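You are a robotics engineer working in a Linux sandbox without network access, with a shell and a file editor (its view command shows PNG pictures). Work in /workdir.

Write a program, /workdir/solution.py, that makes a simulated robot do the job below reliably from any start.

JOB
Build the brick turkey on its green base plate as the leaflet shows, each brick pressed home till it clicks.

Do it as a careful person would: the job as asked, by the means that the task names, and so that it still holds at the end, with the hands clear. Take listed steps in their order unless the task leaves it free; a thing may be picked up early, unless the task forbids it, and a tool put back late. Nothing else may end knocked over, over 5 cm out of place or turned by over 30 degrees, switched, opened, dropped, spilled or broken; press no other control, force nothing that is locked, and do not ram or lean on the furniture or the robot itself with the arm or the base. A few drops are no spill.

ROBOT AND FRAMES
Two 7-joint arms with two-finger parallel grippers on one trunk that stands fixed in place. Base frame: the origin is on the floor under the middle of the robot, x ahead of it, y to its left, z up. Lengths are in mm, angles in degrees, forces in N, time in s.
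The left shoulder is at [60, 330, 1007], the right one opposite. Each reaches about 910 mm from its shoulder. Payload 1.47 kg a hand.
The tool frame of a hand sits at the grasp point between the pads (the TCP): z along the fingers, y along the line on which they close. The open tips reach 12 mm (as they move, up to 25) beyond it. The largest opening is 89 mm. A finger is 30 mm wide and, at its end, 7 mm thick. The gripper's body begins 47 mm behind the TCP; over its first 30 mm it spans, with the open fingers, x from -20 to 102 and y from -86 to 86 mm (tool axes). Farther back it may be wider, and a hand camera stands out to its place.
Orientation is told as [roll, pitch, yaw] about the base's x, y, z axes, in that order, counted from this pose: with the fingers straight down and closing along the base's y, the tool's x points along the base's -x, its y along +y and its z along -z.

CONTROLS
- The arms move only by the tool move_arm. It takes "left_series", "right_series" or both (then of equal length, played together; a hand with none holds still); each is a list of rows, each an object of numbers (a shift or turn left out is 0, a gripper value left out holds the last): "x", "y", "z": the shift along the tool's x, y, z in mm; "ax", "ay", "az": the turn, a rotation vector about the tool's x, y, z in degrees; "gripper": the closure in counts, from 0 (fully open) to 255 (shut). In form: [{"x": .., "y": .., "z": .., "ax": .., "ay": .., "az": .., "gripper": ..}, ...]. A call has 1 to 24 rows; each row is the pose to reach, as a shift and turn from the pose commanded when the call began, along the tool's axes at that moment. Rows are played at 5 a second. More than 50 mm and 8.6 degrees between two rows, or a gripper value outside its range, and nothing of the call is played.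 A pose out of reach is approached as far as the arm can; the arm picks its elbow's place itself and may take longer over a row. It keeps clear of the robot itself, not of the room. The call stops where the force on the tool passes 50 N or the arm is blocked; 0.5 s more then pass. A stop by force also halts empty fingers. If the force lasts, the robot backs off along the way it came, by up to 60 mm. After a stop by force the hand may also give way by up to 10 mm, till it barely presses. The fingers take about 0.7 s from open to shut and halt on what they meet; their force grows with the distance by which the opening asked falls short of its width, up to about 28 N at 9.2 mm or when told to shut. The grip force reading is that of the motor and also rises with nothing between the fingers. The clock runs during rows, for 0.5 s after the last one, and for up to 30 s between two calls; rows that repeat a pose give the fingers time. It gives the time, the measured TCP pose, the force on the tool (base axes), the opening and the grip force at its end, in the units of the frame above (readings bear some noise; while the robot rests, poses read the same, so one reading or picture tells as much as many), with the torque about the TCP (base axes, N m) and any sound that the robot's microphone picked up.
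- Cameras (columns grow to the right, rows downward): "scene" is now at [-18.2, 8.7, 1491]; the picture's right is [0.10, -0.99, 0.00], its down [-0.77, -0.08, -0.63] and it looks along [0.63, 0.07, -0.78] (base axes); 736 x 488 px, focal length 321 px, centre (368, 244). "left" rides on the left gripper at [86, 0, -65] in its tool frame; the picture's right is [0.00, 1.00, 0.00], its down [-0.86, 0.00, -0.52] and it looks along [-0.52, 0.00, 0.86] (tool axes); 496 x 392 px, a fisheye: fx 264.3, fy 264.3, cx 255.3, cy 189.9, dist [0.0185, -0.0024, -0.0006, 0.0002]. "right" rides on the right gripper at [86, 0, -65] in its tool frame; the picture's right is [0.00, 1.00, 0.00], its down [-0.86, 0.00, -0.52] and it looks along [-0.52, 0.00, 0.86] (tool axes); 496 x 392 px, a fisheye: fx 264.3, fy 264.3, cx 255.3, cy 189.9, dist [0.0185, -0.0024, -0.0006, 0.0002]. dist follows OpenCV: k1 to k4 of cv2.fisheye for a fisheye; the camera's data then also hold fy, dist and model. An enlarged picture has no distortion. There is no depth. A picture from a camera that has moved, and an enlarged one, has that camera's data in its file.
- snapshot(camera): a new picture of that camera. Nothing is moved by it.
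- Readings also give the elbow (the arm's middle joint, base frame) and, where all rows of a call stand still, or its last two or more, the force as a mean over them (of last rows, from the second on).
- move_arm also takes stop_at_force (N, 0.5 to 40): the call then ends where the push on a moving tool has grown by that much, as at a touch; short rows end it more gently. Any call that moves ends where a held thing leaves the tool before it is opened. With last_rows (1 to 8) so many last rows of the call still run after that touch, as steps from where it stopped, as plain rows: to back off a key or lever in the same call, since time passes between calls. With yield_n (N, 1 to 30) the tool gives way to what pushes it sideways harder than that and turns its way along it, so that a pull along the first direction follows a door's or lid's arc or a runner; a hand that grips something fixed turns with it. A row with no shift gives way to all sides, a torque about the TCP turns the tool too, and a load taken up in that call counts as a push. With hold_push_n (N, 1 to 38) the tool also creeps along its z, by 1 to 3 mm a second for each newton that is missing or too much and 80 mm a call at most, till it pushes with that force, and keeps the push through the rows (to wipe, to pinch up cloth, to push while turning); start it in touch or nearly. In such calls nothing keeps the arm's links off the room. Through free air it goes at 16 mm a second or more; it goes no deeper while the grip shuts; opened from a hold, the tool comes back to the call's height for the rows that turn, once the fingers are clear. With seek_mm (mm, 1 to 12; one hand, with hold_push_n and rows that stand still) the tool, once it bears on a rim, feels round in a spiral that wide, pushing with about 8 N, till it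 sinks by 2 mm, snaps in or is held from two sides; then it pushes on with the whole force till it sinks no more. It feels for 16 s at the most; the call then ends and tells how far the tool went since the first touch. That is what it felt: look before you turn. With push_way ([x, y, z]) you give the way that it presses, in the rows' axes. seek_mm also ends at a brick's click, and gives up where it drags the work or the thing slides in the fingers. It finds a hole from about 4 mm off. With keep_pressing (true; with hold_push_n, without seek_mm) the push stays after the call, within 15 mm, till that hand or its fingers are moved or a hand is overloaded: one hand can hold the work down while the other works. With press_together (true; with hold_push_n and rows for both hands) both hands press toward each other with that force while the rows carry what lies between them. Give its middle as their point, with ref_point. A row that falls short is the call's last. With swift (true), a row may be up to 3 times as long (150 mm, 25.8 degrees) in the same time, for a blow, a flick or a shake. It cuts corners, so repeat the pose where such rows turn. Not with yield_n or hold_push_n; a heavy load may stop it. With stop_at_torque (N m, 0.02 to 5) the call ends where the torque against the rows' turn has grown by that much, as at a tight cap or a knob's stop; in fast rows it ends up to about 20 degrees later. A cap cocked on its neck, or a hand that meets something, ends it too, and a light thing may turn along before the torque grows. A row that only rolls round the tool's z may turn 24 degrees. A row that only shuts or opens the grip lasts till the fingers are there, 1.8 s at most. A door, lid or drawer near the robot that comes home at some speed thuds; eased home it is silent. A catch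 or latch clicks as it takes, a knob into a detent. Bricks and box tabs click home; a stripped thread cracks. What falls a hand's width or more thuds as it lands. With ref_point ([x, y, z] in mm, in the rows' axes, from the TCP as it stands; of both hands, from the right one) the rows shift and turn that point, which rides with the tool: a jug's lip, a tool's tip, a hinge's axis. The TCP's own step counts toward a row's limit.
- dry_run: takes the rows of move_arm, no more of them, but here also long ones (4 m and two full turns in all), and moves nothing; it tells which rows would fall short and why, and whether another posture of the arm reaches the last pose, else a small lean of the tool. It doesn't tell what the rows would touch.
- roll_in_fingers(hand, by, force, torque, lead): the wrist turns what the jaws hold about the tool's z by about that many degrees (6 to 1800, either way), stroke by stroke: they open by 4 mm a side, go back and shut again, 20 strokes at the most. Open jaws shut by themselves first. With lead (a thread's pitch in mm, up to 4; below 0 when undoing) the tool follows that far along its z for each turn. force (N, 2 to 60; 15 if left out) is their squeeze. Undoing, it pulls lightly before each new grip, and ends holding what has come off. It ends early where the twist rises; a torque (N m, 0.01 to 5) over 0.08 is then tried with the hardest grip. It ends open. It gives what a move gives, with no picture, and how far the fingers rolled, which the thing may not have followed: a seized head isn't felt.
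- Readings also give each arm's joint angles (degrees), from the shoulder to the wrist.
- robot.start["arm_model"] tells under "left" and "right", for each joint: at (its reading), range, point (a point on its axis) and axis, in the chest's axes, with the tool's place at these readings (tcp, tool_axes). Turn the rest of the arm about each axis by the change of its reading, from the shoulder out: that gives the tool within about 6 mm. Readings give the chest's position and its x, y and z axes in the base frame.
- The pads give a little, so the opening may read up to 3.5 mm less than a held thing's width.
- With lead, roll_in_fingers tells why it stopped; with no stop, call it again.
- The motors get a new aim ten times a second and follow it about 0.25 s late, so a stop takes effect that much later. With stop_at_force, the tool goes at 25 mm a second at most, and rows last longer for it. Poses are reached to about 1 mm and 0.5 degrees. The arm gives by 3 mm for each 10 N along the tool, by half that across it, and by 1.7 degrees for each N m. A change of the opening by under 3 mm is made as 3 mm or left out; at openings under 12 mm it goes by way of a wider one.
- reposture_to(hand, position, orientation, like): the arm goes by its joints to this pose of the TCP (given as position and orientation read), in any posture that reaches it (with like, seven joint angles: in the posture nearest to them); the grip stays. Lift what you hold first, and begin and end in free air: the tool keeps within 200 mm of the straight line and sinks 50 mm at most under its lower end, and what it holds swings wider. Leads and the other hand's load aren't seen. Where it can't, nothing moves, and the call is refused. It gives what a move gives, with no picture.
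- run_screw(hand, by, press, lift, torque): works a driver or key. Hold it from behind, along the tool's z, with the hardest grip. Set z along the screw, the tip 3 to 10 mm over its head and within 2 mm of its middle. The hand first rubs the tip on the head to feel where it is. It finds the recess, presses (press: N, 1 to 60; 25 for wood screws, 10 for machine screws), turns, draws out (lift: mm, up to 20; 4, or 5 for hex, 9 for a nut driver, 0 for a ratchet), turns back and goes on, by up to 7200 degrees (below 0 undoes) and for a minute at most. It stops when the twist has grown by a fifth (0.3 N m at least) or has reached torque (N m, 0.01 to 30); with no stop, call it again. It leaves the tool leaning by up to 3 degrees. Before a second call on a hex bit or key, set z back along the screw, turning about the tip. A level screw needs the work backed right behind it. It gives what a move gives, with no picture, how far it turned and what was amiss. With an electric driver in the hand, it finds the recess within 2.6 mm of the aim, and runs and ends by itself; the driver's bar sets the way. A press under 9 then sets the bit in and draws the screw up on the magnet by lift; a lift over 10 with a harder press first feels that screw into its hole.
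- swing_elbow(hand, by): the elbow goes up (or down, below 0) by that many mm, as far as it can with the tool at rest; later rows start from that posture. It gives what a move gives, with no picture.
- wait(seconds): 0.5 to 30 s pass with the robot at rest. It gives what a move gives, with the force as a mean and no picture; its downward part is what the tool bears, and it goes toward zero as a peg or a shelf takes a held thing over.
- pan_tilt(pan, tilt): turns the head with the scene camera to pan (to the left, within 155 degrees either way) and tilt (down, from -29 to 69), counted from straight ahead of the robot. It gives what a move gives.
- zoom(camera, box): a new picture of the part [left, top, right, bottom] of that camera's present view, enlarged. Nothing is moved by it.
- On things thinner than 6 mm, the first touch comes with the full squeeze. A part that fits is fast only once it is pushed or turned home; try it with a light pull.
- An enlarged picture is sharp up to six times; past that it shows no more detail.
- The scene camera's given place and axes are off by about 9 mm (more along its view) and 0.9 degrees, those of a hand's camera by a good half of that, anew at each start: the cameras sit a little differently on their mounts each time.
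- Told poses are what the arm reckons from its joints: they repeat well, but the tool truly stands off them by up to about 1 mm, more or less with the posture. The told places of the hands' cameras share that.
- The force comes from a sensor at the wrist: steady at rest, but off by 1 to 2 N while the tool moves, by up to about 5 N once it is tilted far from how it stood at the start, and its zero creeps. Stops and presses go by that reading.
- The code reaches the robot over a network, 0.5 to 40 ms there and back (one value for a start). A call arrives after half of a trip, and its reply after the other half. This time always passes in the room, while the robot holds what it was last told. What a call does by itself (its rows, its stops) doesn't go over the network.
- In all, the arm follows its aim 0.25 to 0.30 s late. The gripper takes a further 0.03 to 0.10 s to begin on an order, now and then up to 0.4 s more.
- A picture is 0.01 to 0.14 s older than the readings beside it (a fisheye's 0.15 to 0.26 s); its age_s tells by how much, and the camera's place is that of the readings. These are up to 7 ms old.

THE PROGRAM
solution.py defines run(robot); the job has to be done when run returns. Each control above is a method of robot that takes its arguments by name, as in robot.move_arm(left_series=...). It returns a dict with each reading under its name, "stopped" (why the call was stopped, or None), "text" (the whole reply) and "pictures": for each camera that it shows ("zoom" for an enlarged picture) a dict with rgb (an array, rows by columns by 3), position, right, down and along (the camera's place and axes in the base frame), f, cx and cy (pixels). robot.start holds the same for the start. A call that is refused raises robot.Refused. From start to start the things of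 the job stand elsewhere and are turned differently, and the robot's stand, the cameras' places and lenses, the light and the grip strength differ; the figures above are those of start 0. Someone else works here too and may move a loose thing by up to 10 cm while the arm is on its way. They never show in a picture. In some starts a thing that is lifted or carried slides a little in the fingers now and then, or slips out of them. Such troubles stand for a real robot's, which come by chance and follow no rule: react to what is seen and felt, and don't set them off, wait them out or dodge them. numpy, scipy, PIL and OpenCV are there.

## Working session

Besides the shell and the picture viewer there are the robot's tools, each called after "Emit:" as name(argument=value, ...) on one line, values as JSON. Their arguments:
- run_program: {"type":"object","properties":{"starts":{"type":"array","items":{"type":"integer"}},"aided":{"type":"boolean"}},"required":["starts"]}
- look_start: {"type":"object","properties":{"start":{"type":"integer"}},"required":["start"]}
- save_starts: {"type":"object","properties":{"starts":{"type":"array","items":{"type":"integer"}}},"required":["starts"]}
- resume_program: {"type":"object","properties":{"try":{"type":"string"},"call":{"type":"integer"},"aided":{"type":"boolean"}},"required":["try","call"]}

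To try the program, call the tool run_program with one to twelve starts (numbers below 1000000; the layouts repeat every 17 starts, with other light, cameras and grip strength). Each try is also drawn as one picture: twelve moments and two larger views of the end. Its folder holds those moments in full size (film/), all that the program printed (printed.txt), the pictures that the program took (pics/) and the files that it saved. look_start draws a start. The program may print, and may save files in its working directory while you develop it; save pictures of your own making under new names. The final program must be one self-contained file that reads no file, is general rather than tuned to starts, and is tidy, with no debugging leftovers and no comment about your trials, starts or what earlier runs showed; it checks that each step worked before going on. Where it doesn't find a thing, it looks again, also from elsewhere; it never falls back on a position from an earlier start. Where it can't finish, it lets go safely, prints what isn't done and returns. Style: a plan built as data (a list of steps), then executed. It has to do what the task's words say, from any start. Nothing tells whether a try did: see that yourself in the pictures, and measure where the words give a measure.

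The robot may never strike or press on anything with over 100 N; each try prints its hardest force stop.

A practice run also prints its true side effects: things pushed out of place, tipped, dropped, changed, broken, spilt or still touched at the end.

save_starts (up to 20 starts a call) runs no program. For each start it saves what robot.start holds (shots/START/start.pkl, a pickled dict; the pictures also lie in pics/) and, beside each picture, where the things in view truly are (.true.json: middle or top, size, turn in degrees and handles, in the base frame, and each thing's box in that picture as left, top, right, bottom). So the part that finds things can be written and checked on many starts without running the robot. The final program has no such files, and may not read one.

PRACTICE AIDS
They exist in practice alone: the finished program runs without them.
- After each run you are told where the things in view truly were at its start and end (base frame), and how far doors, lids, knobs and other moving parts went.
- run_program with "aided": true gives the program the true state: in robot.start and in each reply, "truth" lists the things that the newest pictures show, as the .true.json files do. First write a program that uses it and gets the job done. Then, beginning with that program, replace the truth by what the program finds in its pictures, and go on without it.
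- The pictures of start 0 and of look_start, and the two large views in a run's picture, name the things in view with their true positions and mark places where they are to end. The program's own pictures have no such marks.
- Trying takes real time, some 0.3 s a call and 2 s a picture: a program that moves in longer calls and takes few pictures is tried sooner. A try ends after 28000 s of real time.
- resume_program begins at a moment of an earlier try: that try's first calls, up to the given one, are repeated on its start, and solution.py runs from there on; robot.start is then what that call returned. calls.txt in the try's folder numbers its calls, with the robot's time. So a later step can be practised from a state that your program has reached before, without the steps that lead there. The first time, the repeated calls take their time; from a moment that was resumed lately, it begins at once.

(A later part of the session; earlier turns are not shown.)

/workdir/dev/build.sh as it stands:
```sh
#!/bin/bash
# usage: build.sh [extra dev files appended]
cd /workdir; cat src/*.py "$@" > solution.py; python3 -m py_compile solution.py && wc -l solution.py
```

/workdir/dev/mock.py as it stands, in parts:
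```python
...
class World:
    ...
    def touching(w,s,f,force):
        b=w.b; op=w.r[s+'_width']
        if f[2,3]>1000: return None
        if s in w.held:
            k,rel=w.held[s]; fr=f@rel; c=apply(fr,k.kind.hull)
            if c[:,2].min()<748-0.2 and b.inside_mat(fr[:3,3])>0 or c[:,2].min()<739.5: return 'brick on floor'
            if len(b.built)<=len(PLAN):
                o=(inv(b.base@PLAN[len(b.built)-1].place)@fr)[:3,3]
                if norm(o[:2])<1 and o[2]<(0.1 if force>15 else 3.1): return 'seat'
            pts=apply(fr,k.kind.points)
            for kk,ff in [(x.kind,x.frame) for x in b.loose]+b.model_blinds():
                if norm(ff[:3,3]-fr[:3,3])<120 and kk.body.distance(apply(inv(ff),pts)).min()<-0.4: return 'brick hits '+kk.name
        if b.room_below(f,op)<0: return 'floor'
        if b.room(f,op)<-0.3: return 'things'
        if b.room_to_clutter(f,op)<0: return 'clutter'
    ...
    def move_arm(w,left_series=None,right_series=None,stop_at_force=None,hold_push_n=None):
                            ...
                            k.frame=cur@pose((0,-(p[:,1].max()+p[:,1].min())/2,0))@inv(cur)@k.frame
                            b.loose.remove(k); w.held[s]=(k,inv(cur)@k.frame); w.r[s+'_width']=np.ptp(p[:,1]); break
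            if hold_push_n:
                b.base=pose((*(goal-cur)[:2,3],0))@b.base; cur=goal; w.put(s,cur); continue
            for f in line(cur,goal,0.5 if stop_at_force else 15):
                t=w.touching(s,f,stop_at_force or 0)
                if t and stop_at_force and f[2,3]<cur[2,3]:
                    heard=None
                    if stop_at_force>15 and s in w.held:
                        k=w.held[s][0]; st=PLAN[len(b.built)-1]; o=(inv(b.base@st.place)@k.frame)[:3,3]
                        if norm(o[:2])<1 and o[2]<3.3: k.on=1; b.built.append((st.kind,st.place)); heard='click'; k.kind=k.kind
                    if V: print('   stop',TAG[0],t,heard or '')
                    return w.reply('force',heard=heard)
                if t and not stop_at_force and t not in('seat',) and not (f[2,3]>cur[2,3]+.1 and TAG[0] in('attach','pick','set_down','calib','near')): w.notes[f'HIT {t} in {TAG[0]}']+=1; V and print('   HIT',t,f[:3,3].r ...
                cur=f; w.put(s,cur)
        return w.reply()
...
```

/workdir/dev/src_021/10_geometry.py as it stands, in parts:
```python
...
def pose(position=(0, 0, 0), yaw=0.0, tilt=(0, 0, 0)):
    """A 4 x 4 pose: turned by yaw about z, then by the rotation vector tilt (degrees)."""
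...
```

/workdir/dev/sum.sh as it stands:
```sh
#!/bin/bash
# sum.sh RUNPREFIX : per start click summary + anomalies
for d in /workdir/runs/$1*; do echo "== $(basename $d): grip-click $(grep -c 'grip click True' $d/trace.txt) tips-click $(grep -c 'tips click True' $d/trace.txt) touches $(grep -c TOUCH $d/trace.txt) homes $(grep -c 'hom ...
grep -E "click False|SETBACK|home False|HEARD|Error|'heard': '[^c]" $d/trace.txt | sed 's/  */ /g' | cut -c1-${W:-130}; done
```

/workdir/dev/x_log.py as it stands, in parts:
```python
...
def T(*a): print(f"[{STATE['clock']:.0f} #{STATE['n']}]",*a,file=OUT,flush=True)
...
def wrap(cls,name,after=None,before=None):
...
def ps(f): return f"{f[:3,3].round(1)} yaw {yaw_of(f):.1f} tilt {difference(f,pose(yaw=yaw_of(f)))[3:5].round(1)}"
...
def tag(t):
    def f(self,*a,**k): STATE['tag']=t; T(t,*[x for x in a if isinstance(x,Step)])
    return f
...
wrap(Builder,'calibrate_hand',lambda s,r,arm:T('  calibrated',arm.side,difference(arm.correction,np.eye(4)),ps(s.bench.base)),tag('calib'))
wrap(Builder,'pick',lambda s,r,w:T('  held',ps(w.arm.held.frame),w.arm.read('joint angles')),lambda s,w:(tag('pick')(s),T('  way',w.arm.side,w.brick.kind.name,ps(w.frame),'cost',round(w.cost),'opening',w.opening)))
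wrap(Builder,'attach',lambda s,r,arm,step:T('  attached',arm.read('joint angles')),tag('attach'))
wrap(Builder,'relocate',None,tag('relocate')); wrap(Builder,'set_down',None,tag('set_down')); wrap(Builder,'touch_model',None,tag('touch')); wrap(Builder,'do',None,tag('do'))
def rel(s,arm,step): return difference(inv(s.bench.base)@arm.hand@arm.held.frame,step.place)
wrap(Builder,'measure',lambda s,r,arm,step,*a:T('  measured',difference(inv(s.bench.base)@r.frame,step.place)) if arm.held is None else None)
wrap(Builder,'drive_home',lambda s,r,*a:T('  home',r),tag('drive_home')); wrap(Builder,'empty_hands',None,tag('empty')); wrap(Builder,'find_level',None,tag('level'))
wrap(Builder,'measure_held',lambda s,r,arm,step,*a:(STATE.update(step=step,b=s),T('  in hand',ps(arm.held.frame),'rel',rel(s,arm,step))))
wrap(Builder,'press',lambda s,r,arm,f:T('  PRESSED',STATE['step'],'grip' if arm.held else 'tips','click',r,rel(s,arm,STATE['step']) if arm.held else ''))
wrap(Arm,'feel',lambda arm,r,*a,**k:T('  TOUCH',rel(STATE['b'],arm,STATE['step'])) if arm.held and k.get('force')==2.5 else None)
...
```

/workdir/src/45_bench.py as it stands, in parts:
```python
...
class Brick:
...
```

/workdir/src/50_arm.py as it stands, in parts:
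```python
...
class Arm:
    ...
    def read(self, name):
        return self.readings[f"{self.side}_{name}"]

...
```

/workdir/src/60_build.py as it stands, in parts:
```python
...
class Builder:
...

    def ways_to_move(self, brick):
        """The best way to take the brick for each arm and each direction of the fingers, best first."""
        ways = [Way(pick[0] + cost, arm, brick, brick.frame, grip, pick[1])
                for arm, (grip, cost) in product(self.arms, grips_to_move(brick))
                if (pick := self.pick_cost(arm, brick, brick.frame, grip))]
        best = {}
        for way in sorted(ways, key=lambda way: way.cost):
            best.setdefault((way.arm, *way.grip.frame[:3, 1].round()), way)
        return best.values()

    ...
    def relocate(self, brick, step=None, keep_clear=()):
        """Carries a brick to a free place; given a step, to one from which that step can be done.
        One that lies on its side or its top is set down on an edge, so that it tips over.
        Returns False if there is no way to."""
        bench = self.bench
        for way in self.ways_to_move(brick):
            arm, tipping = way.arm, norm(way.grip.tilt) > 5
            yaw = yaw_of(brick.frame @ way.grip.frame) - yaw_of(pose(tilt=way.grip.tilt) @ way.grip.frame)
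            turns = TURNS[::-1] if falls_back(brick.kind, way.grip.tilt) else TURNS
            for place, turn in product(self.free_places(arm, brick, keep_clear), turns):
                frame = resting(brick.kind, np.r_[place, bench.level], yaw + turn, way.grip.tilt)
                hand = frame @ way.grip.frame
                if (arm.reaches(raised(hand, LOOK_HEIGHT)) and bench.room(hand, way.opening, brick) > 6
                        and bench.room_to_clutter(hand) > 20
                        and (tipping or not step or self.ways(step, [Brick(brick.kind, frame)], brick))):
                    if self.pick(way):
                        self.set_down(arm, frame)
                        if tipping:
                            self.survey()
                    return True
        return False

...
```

```bash
cd /workdir && python3 - <<'EOF'
def sub(path, old, new, count=1):
    s=open(path).read(); assert old in s, (path, old[:60]); open(path,'w').write(s.replace(old,new,count))
P='src/60_build.py'
sub(P,"self.ways(step, [Brick(brick.kind, frame)], brick))):","self.usable(brick, frame, step))):")
sub(P,'''    def ways_to_move(self, brick):''','''    def usable(self, brick, frame, step):
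        """Whether the step could be done with the brick if it lay in this pose."""
        brick.frame, actual = frame, brick.frame
        ways = self.ways(step, [brick])
        brick.frame = actual
        return bool(ways)

    def ways_to_move(self, brick):''')
X='dev/x_log.py'
sub(X,"T('  held',ps(w.arm.held.frame),w.arm.read('joint angles'))","T('  held',ps(w.arm.held.frame),w.arm.read('joint angles')) if r else T('  REPLAN')")
sub(X,"wrap(Builder,'attach',lambda s,r,arm,step:T('  attached',","wrap(Builder,'attach',lambda s,r,arm,step:T('  home',r,")
sub(X,"wrap(Builder,'drive_home',lambda s,r,*a:T('  home',r),tag('drive_home'))","wrap(Builder,'drive_home',None,tag('drive_home')); wrap(Builder,'firm_up',None,tag('FIRM_UP')); wrap(Bench,'find_stray',lambda b,r,v,p,k,*a:T('  STRAY',p,[x.name for x in k],'last',b.loose and (b.loose[-1].kind.name,ps(b.loose[-1].frame))))")
sub(X,"wrap(Builder,'press',lambda s,r,arm,f:T('  PRESSED',STATE['step'],'grip' if arm.held else 'tips','click',r,rel(s,arm,STATE['step']) if arm.held else ''))","wrap(Arm,'press',lambda arm,r,f:T('  PRESSED',STATE['step'],'grip' if arm.held else 'tips','click',r,rel(STATE['b'],arm,STATE['step']) if arm.held else ''))")
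sub('dev/sum.sh',"click False|","REPLAN|STRAY|FIRM|click False|")
M='dev/mock.py'
sub(M,"(0.1 if force>15 else 3.1)","(0.1 if force>12 else 3.1)"); sub(M,"stop_at_force>15","stop_at_force>12")
EOF
cd dev && python3 mock.py 2>&1 | cut -c1-220
```

```text
0 step 3 (brown 2x4 brick): the brick sits in its place, but no click was heard
step 4 (red 2x3 brick): the brick sits in its place, but no click was heard
step 4 (red 2x3 brick): the brick sits in its place, but no click was heard
step 5 (brown 2x4 brick): there is nothing under the brown 2x4 brick
step 5 (brown 2x4 brick): no brown 2x4 brick can be taken
step 5 (brown 2x4 brick): no brown 2x4 brick can be taken
step 5 (brown 2x4 brick): no brown 2x4 brick can be taken
step 5 (brown 2x4 brick): no brown 2x4 brick can be taken
Not done: step 5 (brown 2x4 brick), step 6 (orange 2x4 brick), step 6 (orange 2x4 brick), step 7 (yellow 2x4 brick), step 7 (yellow sloped brick), step 7 (yellow sloped brick), step 8 (red 2x2 brick), step 9 (yellow 2x3 
     2 {'twist ': 1, 'survey': 6, 'set_down': 4, 'drag': 69} clock 310 cpu 18
3 step 3 (brown 2x4 brick): the brick sits in its place, but no click was heard
step 3 (brown 2x4 brick): the brick sits in its place, but no click was heard
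step 4 (red 2x3 brick): the brick sits in its place, but no click was heard
step 4 (red 2x3 brick): the brick sits in its place, but no click was heard
step 5 (brown 2x4 brick): the brick sits in its place, but no click was heard
step 6 (orange 2x4 brick): there is nothing under the orange 2x4 brick
step 6 (orange 2x4 brick): there is nothing under the orange 2x4 brick
step 6 (orange 2x4 brick): there is nothing under the orange 2x4 brick
step 6 (orange 2x4 brick): there is nothing under the orange 2x4 brick
step 6 (orange 2x4 brick): there is nothing under the orange 2x4 brick
Not done: step 6 (orange 2x4 brick), step 6 (orange 2x4 brick), step 7 (yellow 2x4 brick), step 7 (yellow sloped brick), step 7 (yellow sloped brick), step 8 (red 2x2 brick), step 9 (yellow 2x3 plate), step 10 (brown 2x2
     1 {'survey': 6, 'set_down': 7, 'HIT brick hits brown 2x4 brick in pick': 1} clock 427 cpu 40
4 The turkey is built.
     15 {'survey': 2, 'set_down': 2, 'drag': 70} clock 418 cpu 8
5 The turkey is built.
     15 {'survey': 2} clock 361 cpu 7
6 The turkey is built.
     15 {'twist ': 1, 'survey': 2} clock 351 cpu 7
7 The turkey is built.
     15 {'survey': 2} clock 372 cpu 7
8 step 3 (brown 2x4 brick): the brick sits in its place, but no click was heard
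step 3 (brown 2x4 brick): the brick sits in its place, but no click was heard
step 4 (red 2x3 brick): the brick sits in its place, but no click was heard
step 4 (red 2x3 brick): the brick sits in its place, but no click was heard
step 5 (brown 2x4 brick): the brick sits in its place, but no click was heard
step 6 (orange 2x4 brick): there is nothing under the orange 2x4 brick
step 6 (orange 2x4 brick): there is nothing under the orange 2x4 brick
step 6 (orange 2x4 brick): there is nothing under the orange 2x4 brick
step 6 (orange 2x4 brick): there is nothing under the orange 2x4 brick
step 6 (orange 2x4 brick): there is nothing under the orange 2x4 brick
Not done: step 6 (orange 2x4 brick), step 6 (orange 2x4 brick), step 7 (yellow 2x4 brick), step 7 (yellow sloped brick), step 7 (yellow sloped brick), step 8 (red 2x2 brick), step 9 (yellow 2x3 plate), step 10 (brown 2x2
     1 {'survey': 6, 'drag': 98, 'set_down': 7, 'HIT brick hits brown 2x4 brick in pick': 1} clock 431 cpu 48
10 The turkey is built.
     15 {'survey': 2, 'set_down': 1} clock 376 cpu 7
11 The turkey is built.
     15 {'twist ': 1, 'survey': 2, 'set_down': 1, 'drag': 91} clock 378 cpu 7
15 The turkey is built.
     15 {'twist ': 1, 'survey': 2, 'set_down': 7, 'drag': 128, 'out of reach set_down': 2, 'out of reach pick': 2} clock 489 cpu 12
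```

```bash
cd /workdir/dev && sed -i 's/norm(o\[:2\])<1 and/norm(o[:2])<1.4 and/g' mock.py && python3 mock.py 0 3 8 2>&1 | cut -c1-220; V=1 python3 mock.py 15 | grep -B3 -A1 OUT | cut -c1-150
```

```text
0 The turkey is built.
     15 {'twist ': 1, 'survey': 2, 'set_down': 2, 'drag': 69} clock 418 cpu 9
3 The turkey is built.
     15 {'survey': 2} clock 362 cpu 8
8 The turkey is built.
     15 {'survey': 2, 'drag': 98} clock 369 cpu 7
near []
pick [('left', 'yellow sloped brick', 43, [526.0, 15.0, 780.0, 56.0, 0.0, 0.0, 0.0])]
set_down []
   OUT left [715. -38. 883. -41.   0.   0.  -0.] -2.522050309011661
   OUT left [715. -38. 883. -41.   0.   0.  -0.] -2.522050309011661
   stop set_down brick on floor 
pick [('right', 'yellow sloped brick', 673, [600.0, 21.0, 780.0, -100.0, 0.0, 0.0, 0.0])]
   OUT left [715. -38. 883. -41.   0.   0.   0.] -2.5220503069625693
   OUT left [715. -38. 883. -41.   0.   0.   0.] -2.5220503069625693
attach ['step 7 (yellow sloped brick)']
```

```bash
cd /workdir && dev/build.sh dev/x_log.py && cp -r src dev/src_023
```

```text
1647 solution.py
```

Emit:
run_program(starts=[18,19,20,21,26,29,30,33], aided=true)

```text
start 18: the program ran to its end; ended at 241 s after 121 calls; force stops 0; side effects: none; picture: runs/023_start18/film.png
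truly, at the start (base frame, mm): green base plate middle [721.0, 75.0, 753.0], turned 104.0 degrees; orange two-by-four building plate middle [559.0, 377.0, 753.0], turned 89.0 degrees; brown two-by-four brick middle [498.0, 129.0, 759.0], turned 137.0 degrees; brown two-by-four brick middle [615.0, -291.0, 757.0], turned 117.0 degrees; red two-by-three brick middle [577.0, -131.0, 760.0], turned 106.0 degrees; red two-by-three brick middle [710.0, 404.0, 760.0], turned -168.0 degrees; brown two-by-four brick middle [625.0, -25.0, 760.0], turned 93.0 degrees; orange two-by-four brick middle [707.0, -108.0, 760.0], turned 145.0 degrees; orange two-by-four brick middle [624.0, 362.0, 760.0], turned 88.0 degrees; yellow two-by-four brick middle [748.0, 488.0, 760.0], turned -3.0 degrees; yellow two-by-two sloped brick middle [494.0, 245.0, 756.0], turned -1.0 degrees; yellow two-by-two sloped brick middle [783.0, 308.0, 760.0], turned -118.0 degrees; red two-by-two brick middle [692.0, 575.0, 752.0], turned -82.0 degrees; yellow two-by-three building plate middle [539.0, 513.0, 753.0], turned -136.0 degrees; brown two-by-two brick middle [691.0, 256.0, 760.0], turned 90.0 degrees; black round brick middle [641.0, 264.0, 760.0], turned 42.0 degrees
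truly, at the end (base frame, mm): green base plate middle [721.0, 75.0, 753.0], turned 104.0 degrees; orange two-by-four building plate middle [559.0, 377.0, 753.0], turned 89.0 degrees; brown two-by-four brick middle [498.0, 129.0, 759.0], turned 137.0 degrees; brown two-by-four brick middle [615.0, -291.0, 757.0], turned 117.0 degrees; red two-by-three brick middle [577.0, -131.0, 760.0], turned 106.0 degrees; red two-by-three brick middle [710.0, 404.0, 760.0], turned -168.0 degrees; brown two-by-four brick middle [625.0, -25.0, 760.0], turned 93.0 degrees; orange two-by-four brick middle [707.0, -108.0, 760.0], turned 145.0 degrees; orange two-by-four brick middle [624.0, 362.0, 760.0], turned 88.0 degrees; yellow two-by-four brick middle [748.0, 488.0, 760.0], turned -3.0 degrees; yellow two-by-two sloped brick middle [494.0, 245.0, 756.0], turned -1.0 degrees; yellow two-by-two sloped brick middle [783.0, 308.0, 760.0], turned -118.0 degrees; red two-by-two brick middle [692.0, 575.0, 752.0], turned -82.0 degrees; yellow two-by-three building plate middle [539.0, 513.0, 753.0], turned -136.0 degrees; brown two-by-two brick middle [691.0, 256.0, 760.0], turned 90.0 degrees; black round brick middle [641.0, 264.0, 760.0], turned 42.0 degrees
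[90 #50] step 2 (orange 2x4 plate): the brown 2x4 brick isn't where it was
[125 #66] step 2 (orange 2x4 plate): the fingers met something beside the brown 2x4 brick
[161 #83] step 2 (orange 2x4 plate): the fingers met something beside the brown 2x4 brick
[197 #100] step 2 (orange 2x4 plate): the fingers met something beside the brown 2x4 brick
[234 #117] step 2 (orange 2x4 plate): the fingers met something beside the brown 2x4 brick
Not done: step 2 (orange 2x4 plate), step 3 (brown 2x4 brick), step 3 (brown 2x4 brick), step 4 (red 2x3 brick), step 4 (red 2x3 brick), step 5 (brown 2x4 brick), step 6 (orange 2x4 brick), step 6 (orange 2x4 brick), step 7 (yellow 2x4 brick), step 7 (yellow sloped brick), step 7 (yellow sloped brick), step 8 (red 2x2 brick), step 9 (yellow 2x3 plate), step 10 (brown 2x2 brick), step 11 (black round brick)

start 19: the program ran to its end; ended at 538 s after 356 calls; force stops 0; side effects: none; picture: runs/023_start19/film.png
truly, at the start (base frame, mm): green base plate middle [634.0, -4.0, 753.0], turned 148.0 degrees; orange two-by-four building plate middle [459.0, 227.0, 753.0], turned 89.0 degrees; brown two-by-four brick middle [413.0, -189.0, 760.0], turned 99.0 degrees; brown two-by-four brick middle [608.0, -395.0, 760.0], turned 94.0 degrees; red two-by-three brick middle [550.0, -253.0, 760.0], turned 80.0 degrees; red two-by-three brick middle [609.0, 263.0, 760.0], turned 94.0 degrees; brown two-by-four brick middle [584.0, -145.0, 760.0], turned 65.0 degrees; orange two-by-four brick middle [623.0, -299.0, 760.0], turned -159.0 degrees; orange two-by-four brick middle [540.0, 199.0, 760.0], turned -81.0 degrees; yellow two-by-four brick middle [444.0, 451.0, 752.0], turned 32.0 degrees; yellow two-by-two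 sloped brick middle [410.0, 80.0, 760.0], turned 32.0 degrees; yellow two-by-two sloped brick middle [649.0, 195.0, 760.0], turned -134.0 degrees; red two-by-two brick middle [520.0, 312.0, 760.0], turned -158.0 degrees; yellow two-by-three building plate middle [664.0, 338.0, 753.0], turned -30.0 degrees; brown two-by-two brick middle [591.0, 106.0, 760.0], turned 90.0 degrees; black round brick middle [515.0, 95.0, 760.0], turned 148.0 degrees
truly, at the end (base frame, mm): green base plate middle [593.0, -6.0, 753.0], turned 144.0 degrees; orange two-by-four building plate middle [611.0, 20.0, 760.0], turned 144.0 degrees; brown two-by-four brick middle [574.0, -32.0, 766.0], turned 144.0 degrees; brown two-by-four brick middle [593.0, -6.0, 766.0], turned 144.0 degrees; red two-by-three brick middle [593.0, -46.0, 785.0], turned 144.0 degrees; red two-by-three brick middle [554.0, -18.0, 785.0], turned 144.0 degrees; brown two-by-four brick middle [593.0, -6.0, 785.0], turned 144.0 degrees; orange two-by-four brick middle [548.0, -13.0, 805.0], turned -36.0 degrees; orange two-by-four brick middle [600.0, -51.0, 805.0], turned 144.0 degrees; yellow two-by-four brick middle [574.0, -32.0, 824.0], turned -36.0 degrees; yellow two-by-two sloped brick middle [613.0, -60.0, 824.0], turned -36.0 degrees; yellow two-by-two sloped brick middle [535.0, -4.0, 824.0], turned 144.0 degrees; red two-by-two brick middle [593.0, -6.0, 805.0], turned -126.0 degrees; yellow two-by-three building plate middle [597.0, 1.0, 817.0], turned 54.0 degrees; brown two-by-two brick middle [593.0, -6.0, 830.0], turned 54.0 degrees; black round brick middle [593.0, -6.0, 849.0], turned 54.0 degrees
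[492 #328] step 11 (black round brick): the black round brick isn't where it was
The turkey is built.

start 20: the program ran to its end; ended at 540 s after 347 calls; force stops 0; side effects: none; picture: runs/023_start20/film.png
truly, at the start (base frame, mm): green base plate middle [599.0, -30.0, 753.0], turned -133.0 degrees; orange two-by-four building plate middle [439.0, 244.0, 753.0], turned -105.0 degrees; brown two-by-four brick middle [415.0, -65.0, 760.0], turned 108.0 degrees; brown two-by-four brick middle [564.0, -363.0, 760.0], turned 23.0 degrees; red two-by-three brick middle [599.0, -207.0, 760.0], turned 165.0 degrees; red two-by-three brick middle [610.0, 178.0, 760.0], turned -58.0 degrees; brown two-by-four brick middle [560.0, -145.0, 760.0], turned -172.0 degrees; orange two-by-four brick middle [632.0, -287.0, 760.0], turned -166.0 degrees; orange two-by-four brick middle [410.0, 330.0, 760.0], turned -164.0 degrees; yellow two-by-four brick middle [542.0, 329.0, 760.0], turned -58.0 degrees; yellow two-by-two sloped brick middle [414.0, 38.0, 760.0], turned -5.0 degrees; yellow two-by-two sloped brick middle [655.0, 252.0, 760.0], turned 40.0 degrees; red two-by-two brick middle [616.0, 357.0, 760.0], turned -103.0 degrees; yellow two-by-three building plate middle [465.0, 420.0, 745.0], turned 84.0 degrees; brown two-by-two brick middle [614.0, 114.0, 760.0], turned 119.0 degrees; black round brick middle [523.0, 99.0, 760.0], turned 143.0 degrees
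truly, at the end (base frame, mm): green base plate middle [597.0, -31.0, 753.0], turned -134.0 degrees; orange two-by-four building plate middle [620.0, -53.0, 760.0], turned -134.0 degrees; brown two-by-four brick middle [574.0, -9.0, 766.0], turned 46.0 degrees; brown two-by-four brick middle [597.0, -31.0, 785.0], turned 46.0 degrees; red two-by-three brick middle [590.0, 8.0, 785.0], turned -134.0 degrees; red two-by-three brick middle [557.0, -26.0, 785.0], turned -134.0 degrees; brown two-by-four brick middle [597.0, -31.0, 766.0], turned -134.0 degrees; orange two-by-four brick middle [551.0, -32.0, 804.0], turned -134.0 degrees; orange two-by-four brick middle [596.0, 14.0, 805.0], turned -134.0 degrees; yellow two-by-four brick middle [574.0, -9.0, 824.0], turned -134.0 degrees; yellow two-by-two sloped brick middle [540.0, -43.0, 824.0], turned -134.0 degrees; yellow two-by-two sloped brick middle [607.0, 26.0, 824.0], turned 46.0 degrees; red two-by-two brick middle [597.0, -31.0, 804.0], turned -134.0 degrees; yellow two-by-three building plate middle [602.0, -37.0, 817.0], turned -44.0 degrees; brown two-by-two brick middle [597.0, -31.0, 830.0], turned 46.0 degrees; black round brick middle [597.0, -31.0, 849.0], turned 46.0 degrees
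The turkey is built.

start 21: the program ran to its end; ended at 615 s after 401 calls; force stops 0; side effects: none; picture: runs/023_start21/film.png
truly, at the start (base frame, mm): green base plate middle [629.0, -100.0, 753.0], turned 149.0 degrees; orange two-by-four building plate middle [759.0, 131.0, 753.0], turned -7.0 degrees; brown two-by-four brick middle [536.0, -239.0, 760.0], turned 23.0 degrees; brown two-by-four brick middle [588.0, -409.0, 760.0], turned -138.0 degrees; red two-by-three brick middle [515.0, -350.0, 760.0], turned 58.0 degrees; red two-by-three brick middle [726.0, 200.0, 760.0], turned 67.0 degrees; brown two-by-four brick middle [699.0, -224.0, 760.0], turned 167.0 degrees; orange two-by-four brick middle [724.0, -317.0, 760.0], turned 143.0 degrees; orange two-by-four brick middle [624.0, 162.0, 760.0], turned 88.0 degrees; yellow two-by-four brick middle [566.0, 380.0, 752.0], turned 175.0 degrees; yellow two-by-two sloped brick middle [535.0, 39.0, 760.0], turned 119.0 degrees; yellow two-by-two sloped brick middle [525.0, 118.0, 760.0], turned -141.0 degrees; red two-by-two brick middle [671.0, 284.0, 760.0], turned 69.0 degrees; yellow two-by-three building plate middle [526.0, 295.0, 753.0], turned 148.0 degrees; brown two-by-two brick middle [691.0, 56.0, 760.0], turned 90.0 degrees; black round brick middle [596.0, 45.0, 760.0], turned 63.0 degrees
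truly, at the end (base frame, mm): green base plate middle [565.0, -53.0, 753.0], turned 151.0 degrees; orange two-by-four building plate middle [581.0, -25.0, 760.0], turned -29.0 degrees; brown two-by-four brick middle [550.0, -81.0, 766.0], turned -29.0 degrees; brown two-by-four brick middle [565.0, -52.0, 785.0], turned -29.0 degrees; red two-by-three brick middle [571.0, -92.0, 785.0], turned 151.0 degrees; red two-by-three brick middle [529.0, -69.0, 785.0], turned 151.0 degrees; brown two-by-four brick middle [565.0, -53.0, 766.0], turned 151.0 degrees; orange two-by-four brick middle [578.0, -96.0, 805.0], turned 151.0 degrees; orange two-by-four brick middle [522.0, -65.0, 805.0], turned 151.0 degrees; yellow two-by-four brick middle [550.0, -81.0, 824.0], turned 151.0 degrees; yellow two-by-two sloped brick middle [508.0, -57.0, 824.0], turned 151.0 degrees; yellow two-by-two sloped brick middle [592.0, -104.0, 824.0], turned -29.0 degrees; red two-by-two brick middle [565.0, -52.0, 805.0], turned 151.0 degrees; yellow two-by-three building plate middle [569.0, -45.0, 817.0], turned -119.0 degrees; brown two-by-two brick middle [565.0, -52.0, 830.0], turned 61.0 degrees; black round brick middle [566.0, -52.0, 850.0], turned 61.0 degrees
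step 7 (yellow sloped brick): the brick sits in its place, but no click was heard
The turkey is built.

start 26: the program ran to its end; ended at 534 s after 345 calls; force stops 0; side effects: none; picture: runs/023_start26/film.png
truly, at the start (base frame, mm): green base plate middle [601.0, 4.0, 753.0], turned -126.0 degrees; orange two-by-four building plate middle [681.0, 279.0, 753.0], turned -156.0 degrees; brown two-by-four brick middle [407.0, -117.0, 760.0], turned 83.0 degrees; brown two-by-four brick middle [543.0, -341.0, 760.0], turned 76.0 degrees; red two-by-three brick middle [657.0, -157.0, 760.0], turned 118.0 degrees; red two-by-three brick middle [457.0, 273.0, 760.0], turned 66.0 degrees; brown two-by-four brick middle [585.0, -124.0, 760.0], turned 168.0 degrees; orange two-by-four brick middle [427.0, -305.0, 760.0], turned -44.0 degrees; orange two-by-four brick middle [588.0, 317.0, 760.0], turned 88.0 degrees; yellow two-by-four brick middle [493.0, 395.0, 760.0], turned -131.0 degrees; yellow two-by-two sloped brick middle [395.0, 403.0, 757.0], turned 7.0 degrees; yellow two-by-two sloped brick middle [609.0, 226.0, 760.0], turned -147.0 degrees; red two-by-two brick middle [625.0, 478.0, 752.0], turned 69.0 degrees; yellow two-by-three building plate middle [458.0, 483.0, 745.0], turned -41.0 degrees; brown two-by-two brick middle [617.0, 169.0, 760.0], turned -104.0 degrees; black round brick middle [560.0, 140.0, 760.0], turned -87.0 degrees
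truly, at the end (base frame, mm): green base plate middle [599.0, 6.0, 753.0], turned -125.0 degrees; orange two-by-four building plate middle [625.0, -13.0, 760.0], turned -125.0 degrees; brown two-by-four brick middle [599.0, 6.0, 766.0], turned 55.0 degrees; brown two-by-four brick middle [599.0, 6.0, 785.0], turned 55.0 degrees; red two-by-three brick middle [586.0, 44.0, 785.0], turned 55.0 degrees; red two-by-three brick middle [559.0, 4.0, 785.0], turned 55.0 degrees; brown two-by-four brick middle [572.0, 24.0, 766.0], turned -125.0 degrees; orange two-by-four brick middle [554.0, -2.0, 805.0], turned 55.0 degrees; orange two-by-four brick middle [590.0, 50.0, 805.0], turned 55.0 degrees; yellow two-by-four brick middle [572.0, 24.0, 824.0], turned -125.0 degrees; yellow two-by-two sloped brick middle [545.0, -16.0, 824.0], turned -125.0 degrees; yellow two-by-two sloped brick middle [600.0, 63.0, 824.0], turned 55.0 degrees; red two-by-two brick middle [599.0, 6.0, 804.0], turned 145.0 degrees; yellow two-by-three building plate middle [605.0, 1.0, 817.0], turned -35.0 degrees; brown two-by-two brick middle [599.0, 5.0, 830.0], turned -125.0 degrees; black round brick middle [599.0, 5.0, 849.0], turned -125.0 degrees
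The turkey is built.

start 29: the program ran to its end; ended at 701 s after 432 calls; force stops 0; side effects: none; picture: runs/023_start29/film.png
truly, at the start (base frame, mm): green base plate middle [687.0, -89.0, 753.0], turned -134.0 degrees; orange two-by-four building plate middle [559.0, 177.0, 753.0], turned 89.0 degrees; brown two-by-four brick middle [493.0, -242.0, 757.0], turned -72.0 degrees; brown two-by-four brick middle [684.0, -422.0, 760.0], turned 72.0 degrees; red two-by-three brick middle [681.0, -304.0, 760.0], turned -119.0 degrees; red two-by-three brick middle [697.0, 110.0, 760.0], turned -15.0 degrees; brown two-by-four brick middle [664.0, -221.0, 760.0], turned 10.0 degrees; orange two-by-four brick middle [512.0, -334.0, 760.0], turned 39.0 degrees; orange two-by-four brick middle [624.0, 162.0, 760.0], turned 88.0 degrees; yellow two-by-four brick middle [568.0, 396.0, 752.0], turned 10.0 degrees; yellow two-by-two sloped brick middle [531.0, -10.0, 760.0], turned 88.0 degrees; yellow two-by-two sloped brick middle [777.0, 151.0, 760.0], turned 120.0 degrees; red two-by-two brick middle [790.0, 297.0, 760.0], turned 138.0 degrees; yellow two-by-three building plate middle [555.0, 273.0, 753.0], turned -91.0 degrees; brown two-by-two brick middle [725.0, 56.0, 760.0], turned -71.0 degrees; black round brick middle [623.0, 76.0, 760.0], turned -92.0 degrees
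truly, at the end (base frame, mm): green base plate middle [588.0, -23.0, 753.0], turned -137.0 degrees; orange two-by-four building plate middle [610.0, -46.0, 760.0], turned 43.0 degrees; brown two-by-four brick middle [588.0, -23.0, 785.0], turned -137.0 degrees; brown two-by-four brick middle [588.0, -23.0, 766.0], turned 43.0 degrees; red two-by-three brick middle [548.0, -16.0, 785.0], turned 43.0 degrees; red two-by-three brick middle [583.0, 17.0, 785.0], turned 43.0 degrees; brown two-by-four brick middle [566.0, 1.0, 766.0], turned 43.0 degrees; orange two-by-four brick middle [589.0, 23.0, 805.0], turned 43.0 degrees; orange two-by-four brick middle [543.0, -21.0, 804.0], turned 43.0 degrees; yellow two-by-four brick middle [566.0, 1.0, 824.0], turned 43.0 degrees; yellow two-by-two sloped brick middle [531.0, -32.0, 824.0], turned -137.0 degrees; yellow two-by-two sloped brick middle [601.0, 33.0, 824.0], turned 43.0 degrees; red two-by-two brick middle [588.0, -23.0, 804.0], turned 133.0 degrees; yellow two-by-three building plate middle [593.0, -29.0, 817.0], turned -47.0 degrees; brown two-by-two brick middle [588.0, -23.0, 830.0], turned -47.0 degrees; black round brick middle [588.0, -23.0, 849.0], turned -137.0 degrees
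The turkey is built.

start 30: the program ran to its end; ended at 560 s after 358 calls; force stops 0; side effects: none; picture: runs/023_start30/film.png
truly, at the start (base frame, mm): green base plate middle [659.0, -85.0, 753.0], turned 61.0 degrees; orange two-by-four building plate middle [740.0, 133.0, 753.0], turned -171.0 degrees; brown two-by-four brick middle [526.0, -91.0, 760.0], turned -4.0 degrees; brown two-by-four brick middle [582.0, -438.0, 760.0], turned 84.0 degrees; red two-by-three brick middle [498.0, -323.0, 760.0], turned 111.0 degrees; red two-by-three brick middle [680.0, 213.0, 760.0], turned 119.0 degrees; brown two-by-four brick middle [534.0, -199.0, 760.0], turned -15.0 degrees; orange two-by-four brick middle [668.0, -278.0, 760.0], turned -33.0 degrees; orange two-by-four brick middle [647.0, 130.0, 760.0], turned 144.0 degrees; yellow two-by-four brick middle [722.0, 298.0, 760.0], turned -82.0 degrees; yellow two-by-two sloped brick middle [516.0, 27.0, 760.0], turned 153.0 degrees; yellow two-by-two sloped brick middle [466.0, 160.0, 760.0], turned 45.0 degrees; red two-by-two brick middle [577.0, 238.0, 760.0], turned -36.0 degrees; yellow two-by-three building plate middle [516.0, 350.0, 750.0], turned 52.0 degrees; brown two-by-two brick middle [641.0, 56.0, 760.0], turned 90.0 degrees; black round brick middle [573.0, 76.0, 760.0], turned -92.0 degrees
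truly, at the end (base frame, mm): green base plate middle [566.0, -49.0, 753.0], turned 59.0 degrees; orange two-by-four building plate middle [594.0, -65.0, 760.0], turned -121.0 degrees; brown two-by-four brick middle [539.0, -33.0, 766.0], turned 59.0 degrees; brown two-by-four brick middle [566.0, -49.0, 785.0], turned 59.0 degrees; red two-by-three brick middle [527.0, -54.0, 785.0], turned 59.0 degrees; red two-by-three brick middle [551.0, -12.0, 785.0], turned 59.0 degrees; brown two-by-four brick middle [566.0, -49.0, 766.0], turned -121.0 degrees; orange two-by-four brick middle [522.0, -60.0, 804.0], turned 60.0 degrees; orange two-by-four brick middle [555.0, -5.0, 805.0], turned 59.0 degrees; yellow two-by-four brick middle [539.0, -33.0, 824.0], turned -120.0 degrees; yellow two-by-two sloped brick middle [563.0, 8.0, 824.0], turned 59.0 degrees; yellow two-by-two sloped brick middle [514.0, -74.0, 824.0], turned -120.0 degrees; red two-by-two brick middle [566.0, -49.0, 804.0], turned -31.0 degrees; yellow two-by-three building plate middle [573.0, -53.0, 817.0], turned -31.0 degrees; brown two-by-two brick middle [566.0, -49.0, 830.0], turned 59.0 degrees; black round brick middle [567.0, -49.0, 849.0], turned 149.0 degrees
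The turkey is built.

start 33: the program ran to its end; ended at 570 s after 373 calls; force stops 0; side effects: none; picture: runs/023_start33/film.png
truly, at the start (base frame, mm): green base plate middle [636.0, 110.0, 753.0], turned -24.0 degrees; orange two-by-four building plate middle [502.0, 387.0, 753.0], turned 156.0 degrees; brown two-by-four brick middle [509.0, -42.0, 760.0], turned -93.0 degrees; brown two-by-four brick middle [665.0, -196.0, 760.0], turned -110.0 degrees; red two-by-three brick middle [648.0, -90.0, 760.0], turned 135.0 degrees; red two-by-three brick middle [666.0, 385.0, 760.0], turned 9.0 degrees; brown two-by-four brick middle [576.0, -11.0, 760.0], turned 32.0 degrees; orange two-by-four brick middle [498.0, -282.0, 760.0], turned 42.0 degrees; orange two-by-four brick middle [743.0, 313.0, 760.0], turned -32.0 degrees; yellow two-by-four brick middle [519.0, 586.0, 752.0], turned 159.0 degrees; yellow two-by-two sloped brick middle [490.0, 65.0, 760.0], turned -145.0 degrees; yellow two-by-two sloped brick middle [648.0, 308.0, 760.0], turned 91.0 degrees; red two-by-two brick middle [643.0, 588.0, 752.0], turned -106.0 degrees; yellow two-by-three building plate middle [489.0, 481.0, 753.0], turned 103.0 degrees; brown two-by-two brick middle [647.0, 239.0, 760.0], turned 89.0 degrees; black round brick middle [579.0, 261.0, 760.0], turned -93.0 degrees
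truly, at the end (base frame, mm): green base plate middle [562.0, 67.0, 753.0], turned -17.0 degrees; orange two-by-four building plate middle [571.0, 98.0, 760.0], turned 163.0 degrees; brown two-by-four brick middle [562.0, 67.0, 766.0], turned -17.0 degrees; brown two-by-four brick middle [562.0, 67.0, 785.0], turned -17.0 degrees; red two-by-three brick middle [529.0, 43.0, 785.0], turned 163.0 degrees; red two-by-three brick middle [575.0, 30.0, 785.0], turned -17.0 degrees; brown two-by-four brick middle [552.0, 36.0, 766.0], turned -17.0 degrees; orange two-by-four brick middle [583.0, 27.0, 804.0], turned -17.0 degrees; orange two-by-four brick middle [522.0, 46.0, 805.0], turned -17.0 degrees; yellow two-by-four brick middle [552.0, 36.0, 824.0], turned 163.0 degrees; yellow two-by-two sloped brick middle [506.0, 50.0, 824.0], turned 163.0 degrees; yellow two-by-two sloped brick middle [598.0, 23.0, 824.0], turned -17.0 degrees; red two-by-two brick middle [562.0, 67.0, 805.0], turned -107.0 degrees; yellow two-by-three building plate middle [564.0, 75.0, 817.0], turned 73.0 degrees; brown two-by-two brick middle [562.0, 67.0, 830.0], turned 73.0 degrees; black round brick middle [562.0, 67.0, 849.0], turned -107.0 degrees
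The turkey is built.
```

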